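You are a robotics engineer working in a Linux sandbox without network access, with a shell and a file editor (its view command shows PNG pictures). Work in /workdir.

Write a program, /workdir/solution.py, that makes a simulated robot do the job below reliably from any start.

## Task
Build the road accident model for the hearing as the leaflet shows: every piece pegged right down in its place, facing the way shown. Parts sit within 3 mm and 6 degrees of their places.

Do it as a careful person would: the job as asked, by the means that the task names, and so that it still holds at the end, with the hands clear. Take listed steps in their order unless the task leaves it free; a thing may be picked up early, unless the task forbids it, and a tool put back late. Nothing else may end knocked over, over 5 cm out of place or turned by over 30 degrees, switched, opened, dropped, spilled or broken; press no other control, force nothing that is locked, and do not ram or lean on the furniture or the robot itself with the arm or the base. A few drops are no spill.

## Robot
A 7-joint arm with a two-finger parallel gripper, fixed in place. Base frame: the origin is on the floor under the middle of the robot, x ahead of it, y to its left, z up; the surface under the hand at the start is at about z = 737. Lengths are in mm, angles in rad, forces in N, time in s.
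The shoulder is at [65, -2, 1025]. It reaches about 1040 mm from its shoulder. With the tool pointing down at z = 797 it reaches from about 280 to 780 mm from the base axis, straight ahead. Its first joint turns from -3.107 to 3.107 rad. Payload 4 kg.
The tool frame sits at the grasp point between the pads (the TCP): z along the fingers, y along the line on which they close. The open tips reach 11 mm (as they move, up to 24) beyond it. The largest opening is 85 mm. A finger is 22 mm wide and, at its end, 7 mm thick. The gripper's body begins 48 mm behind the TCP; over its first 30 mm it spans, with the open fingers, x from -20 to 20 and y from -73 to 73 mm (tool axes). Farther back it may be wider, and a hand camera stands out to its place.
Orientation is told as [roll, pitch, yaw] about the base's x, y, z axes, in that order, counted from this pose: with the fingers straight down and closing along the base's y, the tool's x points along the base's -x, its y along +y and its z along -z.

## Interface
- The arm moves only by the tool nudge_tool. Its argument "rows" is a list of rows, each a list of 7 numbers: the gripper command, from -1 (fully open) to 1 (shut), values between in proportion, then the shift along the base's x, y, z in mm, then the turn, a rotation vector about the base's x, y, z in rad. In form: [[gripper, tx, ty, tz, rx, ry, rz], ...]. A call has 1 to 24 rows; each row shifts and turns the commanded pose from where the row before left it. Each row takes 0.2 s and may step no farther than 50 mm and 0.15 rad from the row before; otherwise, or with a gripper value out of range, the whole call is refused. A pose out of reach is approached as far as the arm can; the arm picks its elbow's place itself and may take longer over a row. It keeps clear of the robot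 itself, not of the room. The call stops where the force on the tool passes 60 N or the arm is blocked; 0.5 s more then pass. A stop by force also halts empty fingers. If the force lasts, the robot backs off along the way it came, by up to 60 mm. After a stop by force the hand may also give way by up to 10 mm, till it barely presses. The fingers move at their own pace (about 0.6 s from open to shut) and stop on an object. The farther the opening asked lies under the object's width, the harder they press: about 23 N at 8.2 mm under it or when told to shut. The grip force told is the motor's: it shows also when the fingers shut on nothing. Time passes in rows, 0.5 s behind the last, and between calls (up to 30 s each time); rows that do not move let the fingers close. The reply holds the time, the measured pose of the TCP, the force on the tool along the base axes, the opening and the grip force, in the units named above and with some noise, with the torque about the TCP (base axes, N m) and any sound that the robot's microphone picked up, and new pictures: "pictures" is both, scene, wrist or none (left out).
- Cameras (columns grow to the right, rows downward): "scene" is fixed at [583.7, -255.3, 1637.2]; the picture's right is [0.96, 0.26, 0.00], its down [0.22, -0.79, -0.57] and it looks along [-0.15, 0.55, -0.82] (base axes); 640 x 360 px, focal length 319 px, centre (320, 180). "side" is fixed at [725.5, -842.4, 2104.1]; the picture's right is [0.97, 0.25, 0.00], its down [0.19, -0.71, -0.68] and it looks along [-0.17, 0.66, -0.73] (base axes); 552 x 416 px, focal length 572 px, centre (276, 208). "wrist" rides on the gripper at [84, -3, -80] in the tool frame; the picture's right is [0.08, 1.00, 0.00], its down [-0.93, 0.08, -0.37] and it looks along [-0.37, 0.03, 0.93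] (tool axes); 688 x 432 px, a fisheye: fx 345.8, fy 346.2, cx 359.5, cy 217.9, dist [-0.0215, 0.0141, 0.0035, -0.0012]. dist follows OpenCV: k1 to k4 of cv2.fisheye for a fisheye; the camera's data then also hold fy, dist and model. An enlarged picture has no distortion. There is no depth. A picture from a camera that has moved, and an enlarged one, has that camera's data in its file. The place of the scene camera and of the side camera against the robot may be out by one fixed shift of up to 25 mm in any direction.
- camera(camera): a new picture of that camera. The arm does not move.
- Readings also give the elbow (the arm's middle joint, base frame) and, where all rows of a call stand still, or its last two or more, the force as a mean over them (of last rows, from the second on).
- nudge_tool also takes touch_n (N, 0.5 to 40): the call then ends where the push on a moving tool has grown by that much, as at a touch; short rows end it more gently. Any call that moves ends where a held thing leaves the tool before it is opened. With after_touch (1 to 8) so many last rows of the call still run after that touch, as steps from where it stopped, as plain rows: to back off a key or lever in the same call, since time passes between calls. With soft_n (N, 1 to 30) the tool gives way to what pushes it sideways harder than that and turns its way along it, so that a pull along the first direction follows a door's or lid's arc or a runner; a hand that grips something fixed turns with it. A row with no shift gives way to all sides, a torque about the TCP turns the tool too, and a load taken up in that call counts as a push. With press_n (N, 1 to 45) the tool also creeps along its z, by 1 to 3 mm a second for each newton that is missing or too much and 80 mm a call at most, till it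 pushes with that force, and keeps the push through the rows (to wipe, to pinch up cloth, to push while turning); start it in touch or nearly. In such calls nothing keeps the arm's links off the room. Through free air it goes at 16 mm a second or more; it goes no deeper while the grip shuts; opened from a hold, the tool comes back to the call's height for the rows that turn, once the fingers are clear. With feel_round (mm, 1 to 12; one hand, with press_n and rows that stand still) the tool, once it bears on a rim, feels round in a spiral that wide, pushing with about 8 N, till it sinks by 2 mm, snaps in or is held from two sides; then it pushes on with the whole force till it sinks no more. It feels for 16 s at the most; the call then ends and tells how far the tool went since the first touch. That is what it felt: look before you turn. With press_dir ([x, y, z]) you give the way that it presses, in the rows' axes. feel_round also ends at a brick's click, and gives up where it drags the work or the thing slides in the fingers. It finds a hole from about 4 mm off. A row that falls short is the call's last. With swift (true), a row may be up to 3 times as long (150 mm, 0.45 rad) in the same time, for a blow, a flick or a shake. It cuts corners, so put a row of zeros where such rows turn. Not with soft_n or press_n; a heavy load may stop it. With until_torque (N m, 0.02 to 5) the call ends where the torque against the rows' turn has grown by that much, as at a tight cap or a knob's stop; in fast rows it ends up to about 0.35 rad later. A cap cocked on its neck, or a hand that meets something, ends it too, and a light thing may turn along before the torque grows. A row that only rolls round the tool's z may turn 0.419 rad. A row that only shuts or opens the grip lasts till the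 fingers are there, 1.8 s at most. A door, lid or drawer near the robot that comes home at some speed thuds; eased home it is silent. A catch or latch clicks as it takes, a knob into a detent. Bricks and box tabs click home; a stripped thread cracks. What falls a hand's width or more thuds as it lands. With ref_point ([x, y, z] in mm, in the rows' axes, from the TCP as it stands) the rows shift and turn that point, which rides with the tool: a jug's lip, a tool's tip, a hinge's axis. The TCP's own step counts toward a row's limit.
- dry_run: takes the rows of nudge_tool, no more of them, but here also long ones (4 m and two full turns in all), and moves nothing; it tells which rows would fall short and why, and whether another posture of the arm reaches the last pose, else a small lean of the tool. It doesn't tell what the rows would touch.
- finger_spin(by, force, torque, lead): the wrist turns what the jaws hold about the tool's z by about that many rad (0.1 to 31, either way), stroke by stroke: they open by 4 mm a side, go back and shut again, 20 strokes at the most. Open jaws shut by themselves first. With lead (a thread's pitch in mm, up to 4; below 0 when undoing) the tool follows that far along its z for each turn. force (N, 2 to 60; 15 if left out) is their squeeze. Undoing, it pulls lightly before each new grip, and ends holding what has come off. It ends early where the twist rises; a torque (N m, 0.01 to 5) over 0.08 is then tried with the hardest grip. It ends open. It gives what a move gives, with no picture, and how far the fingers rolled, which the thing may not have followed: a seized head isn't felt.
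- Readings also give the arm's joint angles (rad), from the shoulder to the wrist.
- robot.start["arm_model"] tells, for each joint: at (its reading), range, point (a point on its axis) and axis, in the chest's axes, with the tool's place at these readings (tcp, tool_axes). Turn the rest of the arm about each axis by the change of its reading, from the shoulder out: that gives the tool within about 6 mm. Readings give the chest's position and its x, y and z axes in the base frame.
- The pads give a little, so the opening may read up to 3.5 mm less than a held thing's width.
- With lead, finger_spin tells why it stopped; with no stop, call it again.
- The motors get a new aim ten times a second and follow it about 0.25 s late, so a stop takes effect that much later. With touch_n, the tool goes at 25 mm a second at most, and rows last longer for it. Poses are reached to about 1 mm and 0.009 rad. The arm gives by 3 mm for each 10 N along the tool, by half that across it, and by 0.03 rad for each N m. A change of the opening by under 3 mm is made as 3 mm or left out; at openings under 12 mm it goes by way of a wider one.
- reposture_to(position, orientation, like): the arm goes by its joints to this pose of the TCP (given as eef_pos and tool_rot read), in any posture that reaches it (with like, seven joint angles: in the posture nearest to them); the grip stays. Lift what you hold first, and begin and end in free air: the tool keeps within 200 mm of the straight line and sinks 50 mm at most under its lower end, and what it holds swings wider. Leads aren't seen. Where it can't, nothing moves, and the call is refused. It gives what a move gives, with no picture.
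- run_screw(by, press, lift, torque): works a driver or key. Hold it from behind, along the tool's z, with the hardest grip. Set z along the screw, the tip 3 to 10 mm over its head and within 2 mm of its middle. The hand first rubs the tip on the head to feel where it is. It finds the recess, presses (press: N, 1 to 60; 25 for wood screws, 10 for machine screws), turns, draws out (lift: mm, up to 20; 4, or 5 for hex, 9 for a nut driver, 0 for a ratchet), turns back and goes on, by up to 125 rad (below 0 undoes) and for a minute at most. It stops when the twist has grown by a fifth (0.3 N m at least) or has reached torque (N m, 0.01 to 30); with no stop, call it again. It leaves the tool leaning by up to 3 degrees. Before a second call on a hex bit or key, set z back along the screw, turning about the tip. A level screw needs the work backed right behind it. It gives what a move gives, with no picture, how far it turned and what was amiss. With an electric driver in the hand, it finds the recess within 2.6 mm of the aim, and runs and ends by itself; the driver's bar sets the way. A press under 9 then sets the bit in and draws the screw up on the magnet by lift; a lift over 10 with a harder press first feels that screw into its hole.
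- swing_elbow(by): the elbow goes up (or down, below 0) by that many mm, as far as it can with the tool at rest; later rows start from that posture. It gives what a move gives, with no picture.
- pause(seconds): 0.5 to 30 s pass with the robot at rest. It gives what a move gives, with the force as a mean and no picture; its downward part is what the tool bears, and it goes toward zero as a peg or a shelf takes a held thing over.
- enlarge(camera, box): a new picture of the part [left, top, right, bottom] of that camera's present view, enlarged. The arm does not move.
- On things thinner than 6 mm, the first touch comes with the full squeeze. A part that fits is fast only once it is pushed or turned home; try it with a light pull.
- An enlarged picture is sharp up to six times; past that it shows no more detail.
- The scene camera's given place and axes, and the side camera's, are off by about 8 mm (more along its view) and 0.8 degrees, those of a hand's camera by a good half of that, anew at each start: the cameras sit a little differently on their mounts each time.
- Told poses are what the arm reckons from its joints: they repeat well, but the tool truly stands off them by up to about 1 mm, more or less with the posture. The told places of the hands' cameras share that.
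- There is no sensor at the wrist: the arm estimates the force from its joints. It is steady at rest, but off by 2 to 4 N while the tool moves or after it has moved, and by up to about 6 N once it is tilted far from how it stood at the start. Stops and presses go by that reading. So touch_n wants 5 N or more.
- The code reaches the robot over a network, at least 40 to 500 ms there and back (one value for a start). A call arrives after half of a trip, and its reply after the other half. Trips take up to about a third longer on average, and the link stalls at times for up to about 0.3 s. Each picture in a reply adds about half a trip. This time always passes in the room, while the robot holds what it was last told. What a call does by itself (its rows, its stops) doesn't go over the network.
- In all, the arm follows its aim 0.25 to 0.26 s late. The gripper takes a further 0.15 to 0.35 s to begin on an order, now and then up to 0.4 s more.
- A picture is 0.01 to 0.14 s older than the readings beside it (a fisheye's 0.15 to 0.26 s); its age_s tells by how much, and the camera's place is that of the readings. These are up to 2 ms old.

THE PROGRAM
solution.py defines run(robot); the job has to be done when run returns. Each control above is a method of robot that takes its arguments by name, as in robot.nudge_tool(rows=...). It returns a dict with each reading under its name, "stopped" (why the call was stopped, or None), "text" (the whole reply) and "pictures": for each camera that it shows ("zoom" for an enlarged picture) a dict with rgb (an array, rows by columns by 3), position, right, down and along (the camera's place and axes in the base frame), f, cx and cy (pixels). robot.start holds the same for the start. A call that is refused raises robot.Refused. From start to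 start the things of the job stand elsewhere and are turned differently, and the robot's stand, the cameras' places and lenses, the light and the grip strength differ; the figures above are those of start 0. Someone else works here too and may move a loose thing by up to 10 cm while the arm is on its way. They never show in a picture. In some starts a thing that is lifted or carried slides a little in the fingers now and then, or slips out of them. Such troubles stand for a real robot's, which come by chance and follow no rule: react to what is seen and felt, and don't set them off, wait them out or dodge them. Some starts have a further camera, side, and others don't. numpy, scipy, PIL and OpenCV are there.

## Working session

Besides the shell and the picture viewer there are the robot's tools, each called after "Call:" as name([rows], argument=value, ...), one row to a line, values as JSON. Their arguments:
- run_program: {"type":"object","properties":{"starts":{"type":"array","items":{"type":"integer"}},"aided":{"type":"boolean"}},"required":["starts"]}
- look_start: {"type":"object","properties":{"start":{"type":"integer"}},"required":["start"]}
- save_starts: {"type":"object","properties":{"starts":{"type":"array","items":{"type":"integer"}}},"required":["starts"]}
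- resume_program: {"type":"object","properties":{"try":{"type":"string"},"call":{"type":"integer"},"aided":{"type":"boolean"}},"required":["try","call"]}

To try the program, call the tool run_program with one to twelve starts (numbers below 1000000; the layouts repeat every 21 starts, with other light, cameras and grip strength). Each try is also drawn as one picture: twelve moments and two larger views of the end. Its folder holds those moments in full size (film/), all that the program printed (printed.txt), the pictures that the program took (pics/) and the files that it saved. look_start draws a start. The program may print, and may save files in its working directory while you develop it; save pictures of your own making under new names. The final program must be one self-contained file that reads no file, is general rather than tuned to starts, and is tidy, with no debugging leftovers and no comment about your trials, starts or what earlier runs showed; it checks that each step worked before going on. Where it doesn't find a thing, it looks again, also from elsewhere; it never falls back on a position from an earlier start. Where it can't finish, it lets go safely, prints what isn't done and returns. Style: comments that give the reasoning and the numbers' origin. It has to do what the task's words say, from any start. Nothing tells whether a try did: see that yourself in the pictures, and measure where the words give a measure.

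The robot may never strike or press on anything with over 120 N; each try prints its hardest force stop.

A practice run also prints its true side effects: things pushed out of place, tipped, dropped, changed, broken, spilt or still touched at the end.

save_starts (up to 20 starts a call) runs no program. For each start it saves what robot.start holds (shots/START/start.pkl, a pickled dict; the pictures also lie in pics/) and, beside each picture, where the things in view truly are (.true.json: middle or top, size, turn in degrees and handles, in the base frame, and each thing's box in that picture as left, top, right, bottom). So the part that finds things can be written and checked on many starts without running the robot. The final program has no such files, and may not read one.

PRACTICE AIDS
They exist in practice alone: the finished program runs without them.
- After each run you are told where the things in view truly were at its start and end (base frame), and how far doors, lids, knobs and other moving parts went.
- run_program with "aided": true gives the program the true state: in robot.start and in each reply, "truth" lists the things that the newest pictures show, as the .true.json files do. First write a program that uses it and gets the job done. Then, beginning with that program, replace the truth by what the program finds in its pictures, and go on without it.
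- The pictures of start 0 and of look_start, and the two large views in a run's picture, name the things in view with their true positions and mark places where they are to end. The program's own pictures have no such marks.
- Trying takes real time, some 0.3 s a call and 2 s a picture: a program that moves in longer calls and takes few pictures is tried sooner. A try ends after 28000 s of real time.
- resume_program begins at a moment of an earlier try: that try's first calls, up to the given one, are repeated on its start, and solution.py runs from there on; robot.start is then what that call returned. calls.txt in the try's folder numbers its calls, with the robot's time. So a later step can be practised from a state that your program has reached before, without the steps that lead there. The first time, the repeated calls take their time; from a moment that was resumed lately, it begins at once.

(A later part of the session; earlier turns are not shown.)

```bash
cd /workdir && cat src/70_work.py
```

```text
# ---------------------------------------------------------------- the workplace

# True poses reach a likeness of 0.6 to 0.95 and false ones 0.4 at most. A board reaches less, as things stand on it.
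RECOGNISED = 0.5
CERTAIN = 0.7
BOARD_RECOGNISED = 0.38


class Piece(Thing):
    """A piece with its place on the board. Its pose is None while unknown; `near` is then where to look first."""

    def __init__(self, name, kind, place):
        super().__init__(kind.shape)
        self.name, self.kind, self.place = name, kind, place
        self.near = None
        self.placed = self.missing = False
        self.rests_tried, self.bad_grasps = [], []

    def lose(self):
        if self.pose is not None:
            self.near, self.pose, self.placed = self.middle, None, False

    def sits_at(self, goal):
        """Pegs that are right down in their holes fix a piece far more closely than the task's 3 mm,
        so sideways it is enough to tell the right holes from others."""
        miss = inv(goal) @ self.pose
        turned_by = 0 if self.kind.round else abs(wrap(yaw_of(miss) - np.array(self.kind.twins))).min()
        down = abs(carry(miss, self.kind.pegs)[:, 2] + 1).max() < 3.5
        return down and norm(miss[:2, 3]) < 4 and turned_by < 4.5 * DEG and miss[2, 2] > np.cos(4.5 * DEG)


class Relief:
    """The height of whatever stands at each place on the table."""

    CELL = 2.0
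    CELLS = 800

    def __init__(self, middle, floor, things):
        self.to_cells = (flat(self.CELLS / 2, self.CELLS / 2) @ np.diag([1 / self.CELL, 1 / self.CELL, 1, 1])
                         @ flat(*-middle[:2]))
        self.floor = floor
        self.maps = {0: np.full((self.CELLS, self.CELLS), floor, np.float32)}
        parts = [carry(self.to_cells @ thing.pose, part.points) for thing in things for part in thing.shape.parts]
        for top, points in sorted(((points[:, 2].max(), points) for points in parts), key=first):
            cv2.fillConvexPoly(self.maps[0], cv2.convexHull(np.int32(points[:, :2])), float(top))

    def heights_over(self, poses, points, margin=0):
        """For each pose and point, how far it lies above everything within `margin` of it."""
        if margin not in self.maps:
            size = 2 * round(margin / self.CELL) + 1
            self.maps[margin] = cv2.dilate(self.maps[0], cv2.getStructuringElement(cv2.MORPH_ELLIPSE, (size, size)))
        x, y, z = np.float32(self.to_cells[:3] @ poses).transpose(1, 0, 2) @ np.float32(on_level(points, 1).T)
        return z - self.maps[margin].take(np.int32(y) * self.CELLS + np.int32(x), mode="clip")

    def clearance(self, poses, points, margin):
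        return self.heights_over(poses, points, margin).min(1)


class Workplace:
    """What is known of the things on the table, and the ways to look for them."""

    def __init__(self, robot, arm, camera):
        self.robot, self.arm, self.camera = robot, arm, camera
        kit = make_kit()
        self.pieces = [Piece(name, kit[name], flat(x, y, 0, facing * DEG)) for name, x, y, facing in LEAFLET]
        self.board = Thing(junction_shape())
        self.peg_board_shape = peg_board_shape()
        self.peg_boards = []
        self.level = TABLE_LEVEL + BOARD_THICKNESS

    def known(self, but=None):
        return [piece for piece in self.pieces if piece is not but and piece.pose is not None]

    def sights(self, views, of=None):
        """The pictures, with the pieces that may hide `of`: all, or if its place is known, those not behind it."""
        def in_front(piece, view):
            return of is None or of.pose is None or norm(piece.middle - view.eye) < norm(of.middle - view.eye) + 15

        return [Sight(view, [piece for piece in self.known(of) if in_front(piece, view)]) for view in views]

    def is_home(self, piece):
        return piece.pose is not None and piece.sits_at(self.board.pose @ piece.place)

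    def relief(self, but):
        return Relief(self.board.middle, self.level - BOARD_THICKNESS, [self.board, *self.peg_boards, *self.known(but)])

    def move_board(self, pose):
        self.board.pose = pose
        for piece in self.pieces:
            if piece.placed:
                piece.pose = pose @ piece.place

    def round_about(self, point, bearings):
        """Places on the table at these angles beside a point, as seen from the shoulder, at mid reach."""
        return [np.r_[carry(flat(*self.arm.shoulder, self.arm.bearing(point) + bearing), (640, 0, 0))[:2], self.level]
                for bearing in bearings]

    def overlook(self, shape, point, others):
        """Looks down on half a metre of table for a board; gives its pose or None."""
        plane = flat(*point[:2], self.level)
        roll = np.clip(self.arm.roll(self.arm.pose), -2.2, 2.2)
        views = self.camera.look_at(carry(plane, on_level(300 * circle(8))), 400, [roll], slant=0)
        if not views:
            return None
        seeds = spread_out(plane, (216, 216), 12, np.arange(0, 360, 6) * DEG)
        freedom = STANDING if self.camera.gain is not None else ANY_LEVEL
        score, pose = search(shape, seeds, [Sight(views[0], others)], freedom, slack=8)
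        return pose if score > BOARD_RECOGNISED else None

    def hints_of_board(self):
        """Where to look for the junction board: where it was, where a fixed camera sees it, then all round."""
        if self.board.pose is not None:
            yield self.board.middle
        for name in sorted({"scene", "side"} & set(self.robot.start["pictures"])):
            view = View(self.robot.camera(camera=name)["pictures"][name])
            seeds = spread_out(flat(400, 0, self.level), (450, 800), 25, np.arange(0, 360, 8) * DEG)
            score, pose = search(self.board.shape, seeds, [Sight(view)], ANY_LEVEL, slack=16, breadth=48)
            if score > BOARD_RECOGNISED:
                yield pose[:3, 3]
        yield from self.round_about(self.arm.pose[:3, 3], (0, -0.5, 0.5, -1, 1, -1.5, 1.5))

    def calibrate(self, board):
        """Finds the hand camera's mounting error, its colour balance and the level of the boards.

        Five well different views of the holes tell an error of the mount from one of the board."""
        sightings = []
        side = np.sign(self.arm.roll(self.arm.pose))
        for roll, slant, distance in ((2.2, 0, 380), (1.1, 0.5, 280), (0, 0.3, 330), (-1.1, 0.5, 280), (-2.2, 0.1, 300)):
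            for view in self.camera.look_at(carry(board, 1.15 * HOLES), distance, [side * roll], slant):
                sightings.append(sight_holes(view, search(self.board.shape, board[None], [Sight(view)], FREE, 8, 8)[1]))
        if len(sightings) < 4 or min(len(numbers) for _, numbers, _ in sightings) < 6:
            return False
        correction, board, misfit = solve_mount(sightings, board)
        if misfit > 0.4:  # about 0.15 mm when all is well
            return False
        self.camera.correction, self.level = correction, board[2, 3]
        self.camera.gain = white_balance([view for view, _, _ in sightings], board)
        self.move_board(board)
        return True

    def measure_board(self, views, wide=False):
        """Follows the board in these pictures; wide ones are also searched, in case it has been moved.

        The arm's own error of up to 1 mm changes with its posture; measuring from the posture
        in which a piece goes in takes it out."""
        shape, sights = self.board.shape, self.sights(views)
        last = flat(*self.board.pose[:2, 3], self.level, yaw_of(self.board.pose))
        # Most of the board lies outside a close picture, so only what is in view counts.
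        judge = functools.partial(likeness, shape, sights=sights, doubt=0.02, count=1000)
        pose = fit(shape, last, sights, NUDGED)
        if wide and judge(pose) < 0.8:
            other = search(shape, spread_out(last, (130, 130), 7, np.arange(-45, 46, 3) * DEG), sights, STANDING, 5)[1]
            pose = other if judge(other) > judge(pose) + 0.1 else pose
        found = judge(pose) > RECOGNISED
        if found:
            self.move_board(pose)
        return found

    def find_board(self):
        for hint in self.hints_of_board():
            pose = self.overlook(self.board.shape, hint, [])
            if pose is None:
                continue
            if self.camera.gain is None:
                if self.calibrate(pose):
                    return
            else:
                self.move_board(pose)
                if self.measure_board(self.camera.look_at(self.board.surroundings(10), 340)):
                    return
        raise Stuck("the junction board was not found")

    def survey(self):
        """Finds the boards, and the pieces that stand pegged on the peg boards."""
        waiting = [piece for piece in self.pieces if piece.pose is None or not piece.rests_tried]
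        for piece in waiting:
            piece.lose()
        self.find_board()
        self.peg_boards, pictures = [], []
        for point in self.round_about(self.board.middle, (-0.6, 0.6, -0.9, 0.9, -0.3, 0.3, -1.3, 1.3)):
            pose = self.overlook(self.peg_board_shape, point, [self.board, *self.peg_boards])
            if pose is not None:
                self.peg_boards.append(Thing(self.peg_board_shape, pose))
                pictures.append(self.camera.look_at(self.peg_boards[-1].surroundings(15) + 35 * UP, 310))
            if len(self.peg_boards) == 2:
                break
        for piece in waiting:
            # Pairs of holes run along a peg board's edges; a single peg turns freely.
            yaws = np.arange(0, 360 / len(piece.kind.twins), 90 if len(piece.kind.pegs) == 2 else 30) * DEG
            found = [search(piece.shape, spread_out(board.pose, PEG_BOARD_HALF - 15, 4.5, yaws),
                            self.sights(views), STANDING) for board, views in zip(self.peg_boards, pictures) if views]
            score, pose = max(found, key=first, default=(0, None))
            piece.pose = pose if score > RECOGNISED else None

    def confirm(self, piece, views):
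        """Follows a piece that should lie where it is thought to; tells whether it does."""
        sights = self.sights(views, piece)
        pose = fit(piece.shape, piece.pose, sights, STANDING, pivot=flat(*piece.middle))
        found = likeness(piece.shape, pose, sights) > RECOGNISED
        if found:
            piece.pose = pose
        return found

    def resting_poses(self, piece, point, half_width, step):
        """All ways to lie on the ground, or to stand in holes, round a point."""
        rests = [np.eye(4), piece.kind.lying(np.eye(3)), *piece.kind.rests]
        poses = spread_out(flat(*point[:2]), (half_width, half_width), step, np.arange(0, 360, 15) * DEG, rests)
        # Each is lifted onto whatever lies under its centre of weight.
        flattened = np.diag(np.float32([1, 1, 0, 1])) @ poses
        poses[:, 2, 3] -= self.relief(piece).clearance(flattened, [piece.kind.weight_at], 0)
        return poses

    def examine(self, piece):
        """Measures a piece's whole pose from three sides; loses the piece if it is not about where it should be."""
        shape, middle = piece.shape, piece.middle
        views = self.camera.look_at(piece.surroundings(35), 240)
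        if not views:
            return piece.lose()
        if self.board.shape.gap(carry(inv(self.board.pose), [middle]) * [1, 1, 0])[0] < 1:
            self.measure_board(views)
        sights = self.sights(views, piece)
        pose = fit(shape, piece.pose, sights, FREE)
        found = [(likeness(shape, pose, sights), pose),
                 search(shape, self.resting_poses(piece, middle, 28, 4), sights, FREE, 3, 48)]
        if max(map(first, found)) < CERTAIN:
            # It may lean on something, in any way: 3000 random turns lie about 10 degrees apart.
            turns = [frame(axes, UP * rise) @ frame(None, -shape.middle)
                     for axes in Rotation.random(3000, 0).as_matrix() for rise in range(-10, 26, 7)]
            found.append(search(shape, spread_out(flat(*middle), (14, 14), 7, [0], turns), sights, FREE, 4.5, 96))
        score, piece.pose = max(found, key=first)
        if score < RECOGNISED:
            piece.lose()

    def hunt(self, piece, point):
        """Looks round a point for a piece lying in any way; tells whether it was found."""
        views = self.camera.look_at(on_level(point[:2] + 190 * circle(8), self.level), 340, slant=0.4)
        if views:
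            seeds = self.resting_poses(piece, point, 150, 6)
            score, pose = search(piece.shape, seeds, self.sights(views), FREE, slack=4, breadth=80)
            if score > 0.25:  # a doubtful find is still worth a closer look
                piece.pose = pose
                self.examine(piece)
        return piece.pose is not None

    def find(self, piece):
        """Looks for a lost piece: where it was last, on the peg boards, then all over the table."""
        start = self.board.middle if piece.near is None else piece.near
        if piece.near is not None and self.hunt(piece, start):
            return
        self.survey()
        places = [carry(self.board.pose, (x, y, 0)) for x in range(-500, 501, 250) for y in (-125, 125)]
        for point in sorted(places, key=lambda place: norm(place - start)):
            if piece.pose is not None or self.hunt(piece, point):
                return
        piece.near, piece.missing = start, True

    def find_all(self):
        """No move is planned while a piece that could be in the way is unaccounted for."""
        for piece in self.pieces:
            if piece.pose is None and not piece.missing:
                self.find(piece)

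    def inspect(self):
        """Checks the whole model from three sides; a doubtful piece gets a closer look before it counts as wrong."""
        views = self.camera.look_at(self.board.surroundings(20) + 30 * UP, 340)
        if not self.measure_board(views, wide=True):
            self.find_board()
            views = self.camera.look_at(self.board.surroundings(20) + 30 * UP, 340)
        for piece in [piece for piece in self.pieces if piece.placed]:
            facings = spread_out(piece.pose, (0, 0), 1, np.arange(4) * np.pi / 2)
            score, piece.pose = search(piece.shape, facings, self.sights(views, piece), STANDING, 2, 32)
            if score < RECOGNISED or not self.is_home(piece):
                piece.placed = False
                self.examine(piece)
                piece.placed = self.is_home(piece)
```

```bash
cd /workdir && cat src/80_plan.py
```

```text
# ---------------------------------------------------------------- planning

PLAY = 12.0  # how much wider than a piece the fingers open round it
TIGHT_PLAY = 5.0  # the same where room is short; a piece is found to about 1 mm
HOVER = 28.0  # height from which a piece is aimed: its pegs, and room for having slid in the fingers
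STEEPEST = 72 * DEG  # the hand's greatest lean

# Where on the pads a piece is taken: across the finger, back from its tip, and the reluctance to do so.
# A leaning hand reaches a thin piece that lies flat only with a corner of its pads.
PAD_SPOTS = [(0, 12, 0), (0, 6, 0.3), (0, 2, 1.2), (8, 3, 1.8), (-8, 3, 1.8), (9, 0, 3.5), (-9, 0, 3.5)]

# Arrays over the ways to hold a piece: the tool's pose in the piece's axes, the piece's width there, and a cost.
Grasps = collections.namedtuple("Grasps", "tools widths costs")
# A way to set a piece down: its pose when let go and when at rest, a cost, and whether its pegs go into holes.
Stop = collections.namedtuple("Stop", "release rest cost pegged")
# The hand's pose at the piece, the piece's pose in the shut hand, its width, the opening to come with, and a stop.
Pick = collections.namedtuple("Pick", "hand held width opening stop")


@functools.lru_cache(maxsize=None)
def hand_corners(width, play, eye):
    """The hand's outermost points, opened round a piece and shut on it; the finger tips then reach farther."""
    return np.vstack([gripper_shape(min(width + play, FULL_OPENING), eye).hull, gripper_shape(width).hull])


@functools.lru_cache(maxsize=None)
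def hand_points(width, play, eye):
    """Those, and points all over the hand."""
    hand = gripper_shape(min(width + play, FULL_OPENING), eye)
    boxes = [part.points for part in hand.parts if len(part.points) == 8]
    faces = [(a + b) / 2 for box in boxes for a, b in itertools.combinations(box, 2)]
    return np.vstack([hand_corners(width, play, eye), hand.marks, faces])


@functools.lru_cache(maxsize=None)
def grasps_of(kind, eye):
    """Each grip from every direction round its closing line, as far as the hand keeps off the piece."""
    rows = []
    foot = on_level(7 * circle(8), 4.5)
    for (closing, middle, width, reluctance), side in itertools.product(kind.grips, SIDES):
        hand = gripper_shape(width + 2, eye)
        ahead = ACROSS_X if closing[2] else -UP
        square = frame(np.c_[np.cross(side * closing, ahead), side * closing, ahead], middle)
        spots = PAD_SPOTS if width < 15 else PAD_SPOTS[:-2]
        for angle, (across, back, cost) in itertools.product(np.arange(0, 360, 6) * DEG, spots):
            tool = square @ frame(turn([0, angle, 0])) @ frame(None, (across, 0, back - tip_reach(width)))
            if hand.gap(carry(inv(tool), kind.shape.marks[::5])).min() > 0:
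                # A post is aimed by its foot, so the camera should see that.
                hidden = kind.shape.hides(carry(tool, eye), foot).mean() if len(kind.pegs) == 1 else 0
                rows.append((tool, width, reluctance + cost + 2 * hidden))
    return Grasps(*map(np.array, zip(*rows)))


def tipped_from(kind, rest, axis):
    """Stops, 5 degrees apart, that are tipped out of a rest but fall back into it."""
    poses = [kind.lying(rest[:3, :3] @ turn(axis * angle * DEG)) for angle in range(0, 90, 5)]
    heights = carry_each(poses, [kind.weight_at])[:, 0, 2]
    # It falls back as long as its centre of weight has been rising; 10 degrees of that are kept in hand.
    rising = np.cumprod(np.diff(heights) > 0).sum()
    return [Stop(poses[k], rest, 0.3 * k, False) for k in range(rising - 1)]


@functools.lru_cache(maxsize=None)
def releases_of(kind):
    """Ways to lay a piece down on the plane z = 0: in a firm rest or, if it is a block, tipped out of one."""
    stops = []
    for rest, twin in itertools.product(kind.rests, kind.twins):
        rest = kind.lying(rest[:3, :3] @ turn(UP * twin))
        ways = np.eye(3)[:2 if kind.round else 3]  # a round piece may roll
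        axes = [side * way for way in ways for side in SIDES if abs(rest[2, :3] @ way) < 0.7]
        tipped = [tipped_from(kind, rest, axis)[:8] for axis in axes]
        if all(tipped):
            stops += tipped[0][:1] + [stop for series in tipped for stop in series[:0:-2] if len(kind.pegs) == 2]
    if np.ptp(kind.shape.box[:, 0]) > FULL_OPENING:
        # A vehicle is too long to be gripped end to end, so from its roof it has to go head over heels.
        # Let go with one end on the ground, it drops onto its pegs and settles leaning or on its side.
        steep = [stop for side in SIDES for stop in tipped_from(kind, kind.lying(np.eye(3)), side * ACROSS_Y)[7:]]
        stops += [stop._replace(cost=stop.cost + 5) for stop in steep]
    return stops


class Planner:
    """Chooses how to take a piece and where to put it next, so that it gets to its place at the least cost.

    Where no one grasp serves at both ends, the piece is set down on the way and taken anew."""

    REGRASP = 5.0  # the cost of that; leaning by 30 degrees or nearing a joint's stop costs about 1

    def __init__(self, workplace, piece):
        self.workplace, self.arm, self.piece = workplace, workplace.arm, piece
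        self.boards = [workplace.board, *workplace.peg_boards]
        self.relief = workplace.relief(piece)
        self.eye = tuple(workplace.camera.mounts[0][:3, 3].round())
        self.grasps = grasps_of(piece.kind, self.eye)

    def open_costs(self, hands, widths, play, ground):
        """The cost of each of these poses of the hand, with its way in and a short lift, over bare ground."""
        lean = np.arccos(np.clip(-hands[:, 2, 2], -1, 1))
        costs = np.where(lean < STEEPEST, 0.8 * lean + 1.5 * lean ** 2, np.inf)
        for width in np.unique(widths):
            some = np.nonzero(np.isfinite(costs) & (widths == width))[0]
            lowest = np.min(hands[some, 2] @ on_level(hand_corners(width, play, self.eye), 1).T, 1)
            costs[some[lowest < ground + 2]] = np.inf
        some = np.isfinite(costs)
        poses = hands[some]
        costs[some] += self.arm.strain(np.array([poses, backed_off(poses), flat(0, 0, HOVER) @ poses])).max(0)
        return costs

    def hand_costs(self, hands, widths, play=PLAY):
        """The same among the things on the table: 2 mm of room are needed and 8 mm are wished for."""
        costs = self.open_costs(hands, widths, play, self.relief.floor)
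        for width in np.unique(widths):
            some = np.nonzero(np.isfinite(costs) & (widths == width))[0]
            points = hand_points(width, play, self.eye)
            for poses in (hands, backed_off(hands)):
                blocked = self.relief.clearance(poses[some], points, 2) < 2
                costs[some[blocked]], some = np.inf, some[~blocked]
            costs[some] += np.clip(1 - self.relief.clearance(hands[some], points, 8) / 4, 0, 1.5)
            costs[some] += np.clip(self.towards_leaflet(hands[some], points) / 15, 0, 6)
        return costs

    def towards_leaflet(self, hands, points):
        """How far the hand gets into the room where the leaflet may be: that stands 15 mm or more
        behind the junction board and leans back by 36 degrees."""
        local = inv(self.workplace.board.pose) @ hands
        beyond = np.array([0, 1, -np.tan(36 * DEG), -BOARD_HALF[1] - 15]) @ local
        return ((beyond[:, :3] @ points.T).max(1) + beyond[:, 3]) * (abs(local[:, 0, 3]) < BOARD_HALF[0] + 60)

    def has_room(self, pose):
        body = self.piece.shape.marks[self.piece.shape.marks[:, 2] > 2]
        return self.relief.clearance([pose], body, 4)[0] > -1

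    def spare_holes(self):
        places = [self.piece.place] + [flat(x, y, 0, facing * DEG) for x, y, facing in SPARE_PLACES]
        yaws = (0, np.pi)
        if len(self.piece.kind.pegs) == 1:
            places[1:] = [place @ flat(*PEG_PAIR[0]) for place in places[1:]]
            yaws = np.arange(0, 360, 30) * DEG
        poses = [self.workplace.board.pose @ place @ flat(0, 0, 0, yaw) for place in places for yaw in yaws]
        return [Stop(pose, pose, 0, True) for pose in poses if self.has_room(pose)]

    def free_spots(self):
        """The best level place on each board, the best first: far from the pieces, and about 520 mm from
        the shoulder, where the hand leans most freely."""
        found = []
        for board in self.boards:
            spots = spread_out(board.pose, board.shape.box[-1, :2] - 55, 10, [0])[:, :3, 3]
            gaps = [other.shape.gap(carry(inv(other.pose), spots + 20 * UP))
                    for other in self.workplace.known(self.piece)]
            room = np.min([np.full(len(spots), 110), *gaps], 0)
            reach = norm((spots - self.arm.shoulder)[:, :2], axis=1)
            merit = room + 3 * np.minimum(room, 70) - 0.3 * abs(reach - 520) - 0.2 * norm(spots - board.middle, axis=1)
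            if room[merit.argmax()] > 45:
                found.append((merit.max(), flat(*spots[merit.argmax(), :2], board.pose[2, 3])))
        return [spot for _, spot in sorted(found, key=first, reverse=True)]

    def lying_places(self, spot):
        planes = [spot @ flat(0, 0, 0, yaw * DEG) for yaw in range(0, 360, 45)]
        return [Stop(plane @ stop.release, plane @ stop.rest, stop.cost + 3, False)
                for plane in planes for stop in releases_of(self.piece.kind)]

    def untried(self, stops):
        """Leaving out where the piece has been set down twice before keeps it from going round in circles."""
        return [stop for stop in stops if sum(alike(stop.rest, rest) for rest in self.piece.rests_tried) < 2]

    def route(self, entry, stops, goals):
        """The cost of the cheapest way to one of the first `goals` stops, its first grasp's number and first stop.

        All stops are costed as if on bare ground; only those on the best way are checked among the things."""
        tools, widths, reluctance = self.grasps
        # A later grasp has to leave room for the piece being measured a little lower than planned.
        poses = [(stop.release, shifted(stop.rest, -UP)) for stop in stops]
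        put, take = (np.array([self.open_costs(pose @ tools, widths, PLAY, self.workplace.level) for pose in series])
                     for series in zip(*poses))
        pause = np.array([stop.cost + self.REGRASP for stop in stops])
        checked = set()
        while True:
            # What is left to do from each stop, by up to four more grasps.
            left = np.where(np.arange(len(stops)) < goals, 0, np.inf)
            for _ in range(4):
                left = np.minimum(left, pause + np.min(take + (reluctance + np.min(put + left[:, None], 0)), 1))
            steps = []
            while not steps or steps[-1][1] >= goals:
                costs = (take[steps[-1][1]] + reluctance if steps else entry) + put + left[:, None]
                steps.append((costs.min(), *np.unravel_index(costs.argmin(), costs.shape)))
            cost, stop, number = steps[0]
            fresh = {step[1] for step in steps} - checked
            if not fresh:
                return cost, number, stops[stop]
            for k in fresh:
                put[k], take[k] = (self.hand_costs(pose @ tools, widths) for pose in poses[k])
            checked |= fresh

    def onward(self, entry):
        """The number of the best grasp, given the cost of taking each, and the next stop with it."""
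        homes = [self.workplace.board.pose @ self.piece.place @ flat(0, 0, 0, twin) for twin in self.piece.kind.twins]
        stops = [Stop(home, home, 0, True) for home in homes]
        cost, number, stop = self.route(entry, stops, len(homes))
        if cost > 2 * self.REGRASP:
            stops += self.untried(self.spare_holes())
            cost, number, stop = self.route(entry, stops, len(homes))
        for rank, spot in enumerate(self.free_spots()):
            if cost > 4 * self.REGRASP * (2 * rank + 1):
                lying = self.route(entry, stops + self.untried(self.lying_places(spot)), len(homes))
                cost, number, stop = min((cost, number, stop), lying, key=first)
        return (number, stop) if cost < np.inf else (None, None)

    def plan_pick(self):
        """The best way to take the piece, or None.

        At the edge of its reach the hand may have to lean a little along the closing line;
        the piece then squares itself between the pads as it comes out."""
        grasps, pads = self.grasps, frame(None, 12 * UP)
        hands, plays, costs = [], [], []
        for skew in np.array([0, -4, 4, -7, 7, -10, 10, -14, 14, -19, 19]) * DEG:
            for play, cost in ((PLAY, 0), (TIGHT_PLAY, 2))[:2 if abs(skew) < 5 * DEG else 1]:
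                hands.append(self.piece.pose @ grasps.tools @ pads @ frame(turn([skew, 0, 0])) @ inv(pads))
                plays.append(play)
                costs.append(self.hand_costs(hands[-1], grasps.widths, play) + cost + 25 * abs(skew))
        entry = np.min(costs, 0) + grasps.costs + sum(3 * alike(grasps.tools, tool) for tool in self.piece.bad_grasps)
        number, stop = self.onward(entry) if entry.min() < np.inf else (None, None)
        if stop is None:
            return None
        best, width = np.argmin(costs, 0)[number], grasps.widths[number]
        return Pick(hands[best][number], inv(grasps.tools[number]), width, width + plays[best], stop)

    def slides(self):
        """Free straight slides that end where the piece can be gripped, as cost, direction and length."""
        piece, (tools, widths, reluctance) = self.piece, self.grasps
        outline = np.vstack([carry(board.pose, board.shape.box)[:, :2] for board in self.boards])
        table = ConvexHull(outline).equations  # between the boards there is surely table
        lengths = np.arange(0, 76, 5)
        for way in on_level(circle(36)):
            poses = np.array([shifted(piece.pose, way * length) for length in lengths])
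            weight = carry_each(poses, [piece.kind.weight_at])[:, 0]
            buried = np.mean(self.relief.heights_over(poses, piece.shape.marks) < -3, 1)
            outside = (weight[:, :2] @ table[:, :2].T + table[:, 2]).max(1)
            free = np.cumprod((buried < buried[0] + 0.02) & (outside <= max(outside[0], -10))).sum()
            height = self.relief.clearance(poses, [piece.kind.weight_at], 0)
            falls = height > height[0] + 5
            for k in range(3, free, 3):
                cost = np.min(self.hand_costs(poses[k] @ tools, widths, 1.5 * PLAY) + reluctance)
                yield min(cost, 12 - 0.1 * lengths[k]) + 0.02 * lengths[k] + 3 * falls[k], way, lengths[k]

    def plan_shove(self):
        """Where the fingers cannot get round a piece: the shut hand's poses before and after a push that frees it."""
        piece, points = self.piece, hand_points(0, 0, self.eye)
        own = Relief(piece.middle, self.relief.floor - 10, [piece])
        # Pushed low down, the piece slides rather than tips.
        aim = np.r_[carry(piece.pose, piece.kind.weight_at)[:2], carry(piece.pose, piece.shape.hull)[:, 2].min() + 4]
        leans = np.vstack([np.zeros(3), on_level(0.35 * circle(8)), on_level(0.7 * circle(8))])
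        for _, way, length in sorted(self.slides(), key=first)[:40]:
            options = []
            for quarter, lean in itertools.product(range(4), leans):
                axes = tool_axes(np.arctan2(way[1], way[0]) + quarter * np.pi / 2, lean)
                hand = frame(axes, aim - np.r_[tip_reach(0) * axes[:2, 2], np.min(points @ axes[2])])
                line = np.array([shifted(hand, way * along) for along in np.arange(-110, 80, 2.5)])
                touch = np.argmax(own.clearance(line, points, 2) < 0)
                if touch > 1:
                    run = line[touch - 2:touch + int(length / 2.5) + 2]
                    options.append((self.hand_costs(run, np.zeros(len(run)), 0).max(), run[0], run[-1]))
            cost, *ends = min(options, key=first, default=[np.inf])
            if cost < np.inf:
                return ends
        raise Stuck("the fingers cannot get at it")

    def travel_level(self, start, goal, held, width):
        """The TCP's level at which the hand and the piece pass 15 mm clear of everything."""
        points = np.vstack([hand_points(width, 0, self.eye), carry(held, self.piece.shape.marks[::3])])
        level = max(start[2, 3], goal[2, 3])
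        while True:
            way = self.arm.way(self.arm.raised(start, level), self.arm.raised(goal, level), 12)
            if self.relief.clearance(way, points, 16).min() > 15:
                return level
            level += 5
```

```bash
cd /workdir && cat src/90_job.py; cat dv.py tt.py tv.py sh.py t8.py
```

```text
# ---------------------------------------------------------------- the job

# Between the pads a piece can slide along the tool's x and z and turn about its y, and hardly else.
HELD = np.array([15, 0.5, 15, 0.015, 0.4, 0.015])


class Builder:
    """Takes the pieces to their places one by one, checking each step."""

    def __init__(self, robot):
        self.arm = Arm(robot)
        self.camera = HandCamera(robot, self.arm)
        self.workplace = Workplace(robot, self.arm, self.camera)
        self.held = None  # the pose, in the tool's axes, of the piece in the hand
        self.width = FULL_OPENING - PLAY
        self.surveyed = True  # whether the last survey is still to be trusted

    def check_grip(self):
        """The pads give, so the opening may read up to 3.5 mm under the piece's width."""
        if not max(self.width - 4.5, 2) < self.arm.opening < self.width + 4.5:
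            raise Trouble("it is not between the pads")

    def look_in_hand(self, piece, stop, wide=False):
        """Measures, in one picture, how the piece sits in the fingers and where the board under it is.

        Tells whether the board was seen."""
        self.check_grip()
        piece.pose = self.arm.pose @ self.held
        around = carry(stop.release, on_level((150 if wide else 70) * circle(8))) if stop.pegged else piece.middle
        view = self.camera.close_up(np.vstack([piece.surroundings(8), around]))
        sights, expected = [Sight(view)], view.tool @ self.held
        slides = np.array([view.tool @ frame(turn([0, pitch * DEG, 0]), (x, 0, z)) @ self.held
                           for x in range(-12, 13, 2) for z in range(-12, 17, 2) for pitch in range(-30, 31, 2)])
        starts = best_distinct(piece.shape, slides, rough_likeness(piece.shape, slides, sights, 1.2), 3, 4)
        poses = [fit(piece.shape, start, sights, HELD, 1.5, view.tool) for start in (expected, *starts)]
        # Of poses that look alike, the one nearest to the expected is the most likely.
        score, pose = max(((likeness(piece.shape, pose, sights) - 0.004 * norm((pose - expected)[:3, 3]), pose)
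                           for pose in poses), key=first)
        if score > 0.35:
            piece.pose, self.held = pose, inv(view.tool) @ pose
        return not stop.pegged or self.workplace.measure_board([view], wide)

    def check_place(self, piece, views):
        if views and not self.workplace.confirm(piece, views):
            raise Trouble("it is not where it was seen")

    def pick(self, piece, plan):
        """Takes a piece, looking at it from high up and again from close by."""
        arm = self.arm
        grasp = inv(piece.pose) @ plan.hand
        arm.opening_asked = FULL_OPENING
        self.check_place(piece, self.camera.look_at(piece.surroundings(20), 230, [arm.roll(plan.hand)], 0.35))
        arm.opening_asked = min(plan.opening, FULL_OPENING)
        arm.go(arm.raised(backed_off(piece.pose @ grasp), CLEAR_LEVEL))
        arm.creep(backed_off(piece.pose @ grasp))
        self.check_place(piece, [self.camera.close_up(piece.surroundings(10))])
        piece.bad_grasps.append(inv(plan.held))  # until it has proved good
        arm.creep(piece.pose @ grasp)
        arm.grip(0)
        self.held, self.width = plan.held, plan.width
        piece.rests_tried.append(piece.pose)
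        if abs(turn_of(grasp @ plan.held)).max() < DEG:
            self.held = shifted(plan.held, (inv(arm.pose) @ piece.pose - plan.held)[:3, 3] * [1, 0, 1])
        # Pegs come out along their own line, anything else straight up.
        along = (arm.pose @ self.held)[:3, 2]
        arm.go(shifted(arm.pose, 14 * (along if along[2] > 0.9 else UP)), pace=4)
        self.check_grip()
        piece.bad_grasps.pop()

    def shove(self, piece, start, end):
        """Pushes a piece along with the shut fingers; it weighs under 2 N, so 8 N mean that it has run into something."""
        self.arm.rise(CLEAR_LEVEL)
        self.arm.grip(0)
        self.arm.go(self.arm.raised(start, CLEAR_LEVEL))
        self.arm.creep(start)
        self.arm.move(end, pace=5, touch_n=8)
        self.arm.move(shifted(self.arm.pose, 4 * unit((start - end)[:3, 3])), pace=5)
        piece.pose = shifted(piece.pose, (self.arm.pose - start)[:3, 3])
        self.arm.rise(CLEAR_LEVEL)
        self.arm.opening_asked = FULL_OPENING
        self.workplace.examine(piece)

    def carry_over(self, piece, stop):
        """Carries the piece to above its stop."""
        arm = self.arm
        goal = shifted(stop.release, HOVER * UP) @ inv(self.held)
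        level = Planner(self.workplace, piece).travel_level(arm.pose, goal, self.held, self.width)
        arm.rise(level)
        arm.go(arm.raised(goal, level), pace=30, rest=2)

    def peg_in(self, piece, stop):
        """Carries the piece to its holes, aims it by sight and presses it home."""
        arm, board = self.arm, self.workplace.board
        place = inv(board.pose) @ stop.release
        self.carry_over(piece, stop)
        if not self.look_in_hand(piece, stop, wide=True):
            piece.lose()
            self.camera.lowest = CLEAR_LEVEL + 2 * piece.shape.radius
            self.workplace.find_board()
        if norm((board.pose @ place - stop.release)[:3, 3]) > 5 or piece.pose is None:
            stop = stop._replace(release=board.pose @ place)
            self.carry_over(piece, stop)
        for _ in range(4):
            arm.creep(shifted(board.pose @ place, HOVER * UP) @ inv(self.held))
            self.look_in_hand(piece, stop)
            arm.creep(shifted(board.pose @ place, (PEG_LENGTH + 5) * UP) @ inv(self.held))
            self.look_in_hand(piece, stop)
            goal = board.pose @ place
            miss = (goal - piece.pose)[:3, 3]
            arm.move(shifted(arm.pose, miss * [1, 1, 0]))
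            # The arm gives by 3 mm for each 10 N, so aiming 4 mm too deep presses the piece home.
            arm.move(shifted(arm.pose, (miss[2] - 4) * UP), pace=2.5, touch_n=8)
            if (inv(goal) @ arm.pose @ self.held)[2, 3] > 2:
                arm.send([np.zeros(6)] * 3, press_n=12, feel_round=3, press_dir=[0, 0, -1])
            self.look_in_hand(piece, stop)
            goal = board.pose @ place
            if carry(inv(goal) @ piece.pose, piece.kind.pegs)[:, 2].max() < 2.5:
                break
            arm.go(shifted(arm.pose, 12 * UP), pace=4)
        self.let_go()
        piece.pose = goal
        view = self.camera.close_up(piece.surroundings(45))
        self.workplace.measure_board([view])
        if not self.workplace.confirm(piece, [view]) or not piece.sits_at(board.pose @ place):
            self.workplace.examine(piece)

    def lay_down(self, piece, stop):
        """Lowers the piece till it touches, and lets it settle."""
        self.carry_over(piece, stop)
        self.look_in_hand(piece, stop)
        self.arm.creep(shifted(stop.release, 10 * UP) @ inv(self.held))
        self.arm.move(shifted(self.arm.pose, -11 * UP), pace=2, touch_n=6)
        self.let_go()
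        piece.pose = stop.rest
        self.workplace.examine(piece)

    def let_go(self):
        self.held, self.camera.lowest = None, CLEAR_LEVEL
        self.arm.grip(self.width + PLAY)
        self.arm.move(backed_off(self.arm.pose), pace=8, rest=1)

    def recover(self, piece):
        """After trouble: sets down what the hand still holds, withdraws, and forgets what may no longer be true."""
        slipped = False
        if self.held is not None:
            self.arm.grip(0)
            slipped = self.arm.opening < 3
            if not slipped:
                self.arm.move(shifted(self.arm.pose, (TABLE_LEVEL - self.arm.pose[2, 3]) * UP), pace=20, touch_n=7)
            piece.pose = self.arm.pose @ self.held
            self.let_go()
        piece.lose()
        self.arm.move(self.arm.raised(self.arm.pose, CLEAR_LEVEL), pace=15)
        self.arm.opening_asked = FULL_OPENING
        self.surveyed &= slipped

    def bring(self, piece):
        """Works on one piece till it is seen in its place; a fallen one may need several grasps."""
        workplace = self.workplace
        for _ in range(16):
            try:
                if not self.surveyed:
                    workplace.survey()
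                    self.surveyed = True
                workplace.find_all()
                piece.placed = workplace.is_home(piece)
                if piece.placed:
                    return
                if piece.pose is None:
                    raise Stuck("it was not found")
                planner = Planner(workplace, piece)
                plan = planner.plan_pick()
                if plan is None:
                    self.shove(piece, *planner.plan_shove())
                else:
                    self.pick(piece, plan)
                    (self.peg_in if plan.stop.pegged else self.lay_down)(piece, plan.stop)
            except Trouble as trouble:
                print(f"{piece.name}: {trouble}")
                if self.held is not None or not isinstance(trouble, Stuck):
                    self.recover(piece)
                if isinstance(trouble, Stuck):
                    return

    def build(self):
        """A piece that was left over gets further tries, as its neighbours have gone by then."""
        pieces = self.workplace.pieces
        self.workplace.survey()
        for _ in range(3):
            for piece in pieces:
                if not piece.placed:
                    piece.missing = False
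                    self.bring(piece)
            self.workplace.inspect()
            if all(piece.placed for piece in pieces):
                return


def run(robot):
    builder = Builder(robot)
    try:
        builder.build()
    except Trouble as trouble:
        print(f"Stopped: {trouble}.")
    left = [piece.name for piece in builder.workplace.pieces if not piece.placed]
    print(f"Not in place: {', '.join(left)}." if left else "The model is built.")
import os
os.environ['OMP_NUM_THREADS']=os.environ['OPENBLAS_NUM_THREADS']='1'
from lib import *
import pickle,sys,time,glob
np.set_printoptions(suppress=True,precision=2,linewidth=170)
def mk(d):
    v=View.__new__(View);v.__dict__.update(d)
    if v.rgb.ndim<3: v.rgb=cv2.imdecode(v.rgb,1)
    v.rgb=v.rgb.astype(np.float32);return v
def load(run):
    L,c,m=pickle.load(open(f'runs/{run}/log.pkl','rb'));return L,c,m
def sheet(ims,n,s,fn='m.png',labels=None):
    ims=[cv2.resize(np.clip(i,0,255).astype(np.uint8),(s,s*i.shape[0]//i.shape[1]),interpolation=cv2.INTER_AREA) for i in ims]
    h=max(i.shape[0] for i in ims);ims=[np.pad(i,((0,h-i.shape[0]),(0,0),(0,0))) for i in ims]
    for i,l in zip(ims,labels or []): cv2.putText(i,str(l),(2,12),0,.45,(255,0,255),1)
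    while len(ims)%n: ims.append(ims[0]*0)
    cv2.imwrite(fn,np.vstack([np.hstack(ims[i:i+n]) for i in range(0,len(ims),n)])[:,:,::-1])
class Pic(dict):
    def __missing__(s,k):
        if k=='rgb': return cv2.imread(s['file'])[:,:,::-1]
        raise KeyError(k)
def rec(run):
    d=glob.glob(f'runs/{run}')[0];L=pickle.load(open(d+'/rec.pkl','rb'));F={}
    for f in sorted(glob.glob(d+'/pics/*.png'),key=lambda f:int(f.split('/')[-1].split('_')[0])): F.setdefault(f.split('_')[-1][:-4],[]).append(f)
    for n,k,r in L:
        if isinstance(r,dict):
            for c in r.get('pictures',{}): r['pictures'][c]=Pic(r['pictures'][c],file=F[c].pop(0))
    return L
def draw(v,things,crop=None,size=440):
    im=(255*(v.rgb/255)**.8).astype(np.uint8);k,c=1,v.size/2;W=tuple(v.size)
    if crop is not None:
        uv=v.project(crop);c=(uv.max(0)+uv.min(0))/2;k=size/(np.ptp(uv,axis=0).max()*1.25);W=(size,size)
        im=cv2.warpAffine(im,np.c_[np.eye(2)*k,size/2-k*c],W,flags=cv2.INTER_CUBIC)
    for (S,pose),col in zip(things,itertools.cycle([(0,255,255),(255,0,255),(255,255,0)])):
        for p in ((v.project(carry(pose,S.marks[S.outline(carry(inv(pose),v.eye))]))-c)*k+np.array(W)/2).round().astype(int):
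            if 0<=p[0]<W[0] and 0<=p[1]<W[1]: im[p[1],p[0]]=col
    return im
def survey(s):
    L=rec(f'009_start{s}');tags,c,m,board=pickle.load(open(f'runs/009_start{s}/tags.pkl','rb'));V=[];T={}
    for n,k,r in L:
        for t in r.get('truth',[]): T[t['name'],round(t['centre'][1]>330)]=t
        if n=='enlarge':
            v=View(r['pictures']['zoom'],c);v.tool=v.told@inv(m);V.append(v)
    return tags,V,board,list(T.values())
cv2.setNumThreads(1)
def par(f,xs):
    import multiprocessing as mp
    with mp.Pool(2,maxtasksperchild=1) as p:
        for r in p.imap(f,xs):
            if r is not None: print(r,flush=True)
SS=(0,1,2,7,8,9,10,11,12,13,14,15)
import sys,re
run=sys.argv[1];a,b=(int(x) for x in (sys.argv[2:4] or (0,99999)));full=len(sys.argv)>4;last=None
for l in open(f'runs/{run}/trace.txt'):
    w=l.split();i=int(w[0])
    if not a<=i<=b: continue
    if not full and (w[1] in('grip','look_in_hand','calibrate') or w[1:3] in(['confirm','True'],['hunt','True']) or 'practice drop' in l or (w[1]=='send' and 'left' not in l)): continue
    l=re.sub(r'\s+',' ',l).replace('stopped in row','row').replace('the force on the tool changed by as much as was aske','touch').replace('plan_pick ','').replace('[ ','[').replace('. ',' ').replace('.]',']')
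    print(l[:125])
from dv import *
run,name,a,b=sys.argv[1],sys.argv[2],int(sys.argv[3]),int(sys.argv[4]);L=pickle.load(open(f'runs/{run}/rec.pkl','rb'))
for i in range(a,b+1):
    n,k,r=L[i]
    if n=='nudge_tool': print(i,r['eef_pos'],'o',r['opening'],'F',r['contact_force'],{x:y for x,y in k.items() if x!='rows'} or '',(r['stopped'] or '')[15:50])
    else: print(i,'   ',[(t['centre'],t['yaw'],t['size'],t.get('foot_top_z'),{x:y for x,y in t.items() if x not in('centre','yaw','size','foot_top_z','name','box','boxes')}) for t in r.get('truth',[]) if name in t['name']])
from dv import *
ims=[];lab=[]
for a in sys.argv[2:]:
    run,ns=a.split(':');L=rec(run)
    for n in ns.split(','):
        n=int(n)
        while not L[n][2].get('pictures'): n-=1
        ims.append(list(L[n][2]['pictures'].values())[0]['rgb']);lab.append(f'{run[-3:]}:{n}')
k=int(sys.argv[1]);sheet(ims,k,1320//max(k,3),labels=lab)
from dv import *
import types
class Done(Exception): pass
class Replay:
    def __init__(s,L): s.L=L; s.i=0; s.start=L[0][2]; s.Refused=Done
    def __getattr__(s,name):
        def call(**k):
            if name=='nudge_tool' and s.L[s.i+1][0]!=name: return s.last
            s.i+=1
            while s.L[s.i][0]!=name: s.i+=1
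            while name=='nudge_tool' and s.L[s.i+1][0]==name: s.i+=1
            if name=='nudge_tool': s.last=s.L[s.i][2]
            return s.L[s.i][2]
        return call
def setup(run):
    L=rec(run);r=Replay(L);B=Builder(r);B.arm.go=lambda g,*a,**k:B.arm.send([np.zeros(6)]);B.workplace.find_board();return L,B
def view_at(L,B,i):
    j=i
    while L[j][0]!='nudge_tool': j-=1
    B.arm.reading=L[j][2];return B.camera.develop(L[i][2]['pictures']['zoom'])
def f(run):
    L,B=setup(run);W=B.workplace;out=[];ims=[];lab=[];dice=np.random.default_rng(0);cur=None;k=0
    for line in open(f'runs/{run}/trace.txt'):
        w=line.split();i=int(w[0])
        if '==' in w:
            while not line.split('== ')[1].startswith(W.pieces[k].name) and k<12: W.pieces[k].placed=True;k+=1
            W.move_board(W.board.pose)
        if w[1]=='look_in_hand' and dice.random()<.6:
            v=view_at(L,B,i);S=W.sights([v]);P=fit(W.board.shape,W.board.pose,S,NUDGED);a=likeness(W.board.shape,P,S,.02,1000)
            if abs(carry(inv(P),v.tool[:3,3])[0])>200: continue
            Q=fit(W.board.shape,P@flat(*unit(dice.normal(size=2))*dice.uniform(10,40),0,dice.normal()*.03),S,NUDGED)
            out.append((len(sight_holes(v,P)[1]),len(sight_holes(v,Q)[1])))
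            if out[-1][0]<2 or a<.3: ims.append(draw(v,[(W.board.shape,P)]));lab.append(f'{i} {a:.2f} {out[-1]}')
    if ims: sheet(ims[:8],4,330,f'm_{run}.png',lab)
    o=np.array(out);return f'{run} true {np.sort(o[:,0])[:6]} med {np.median(o[:,0]):.2f} false {np.sort(o[:,1])[-6:]}'
if __name__=='__main__': par(f,['011_start6','011_start9','011_start19','011_start2'])
```

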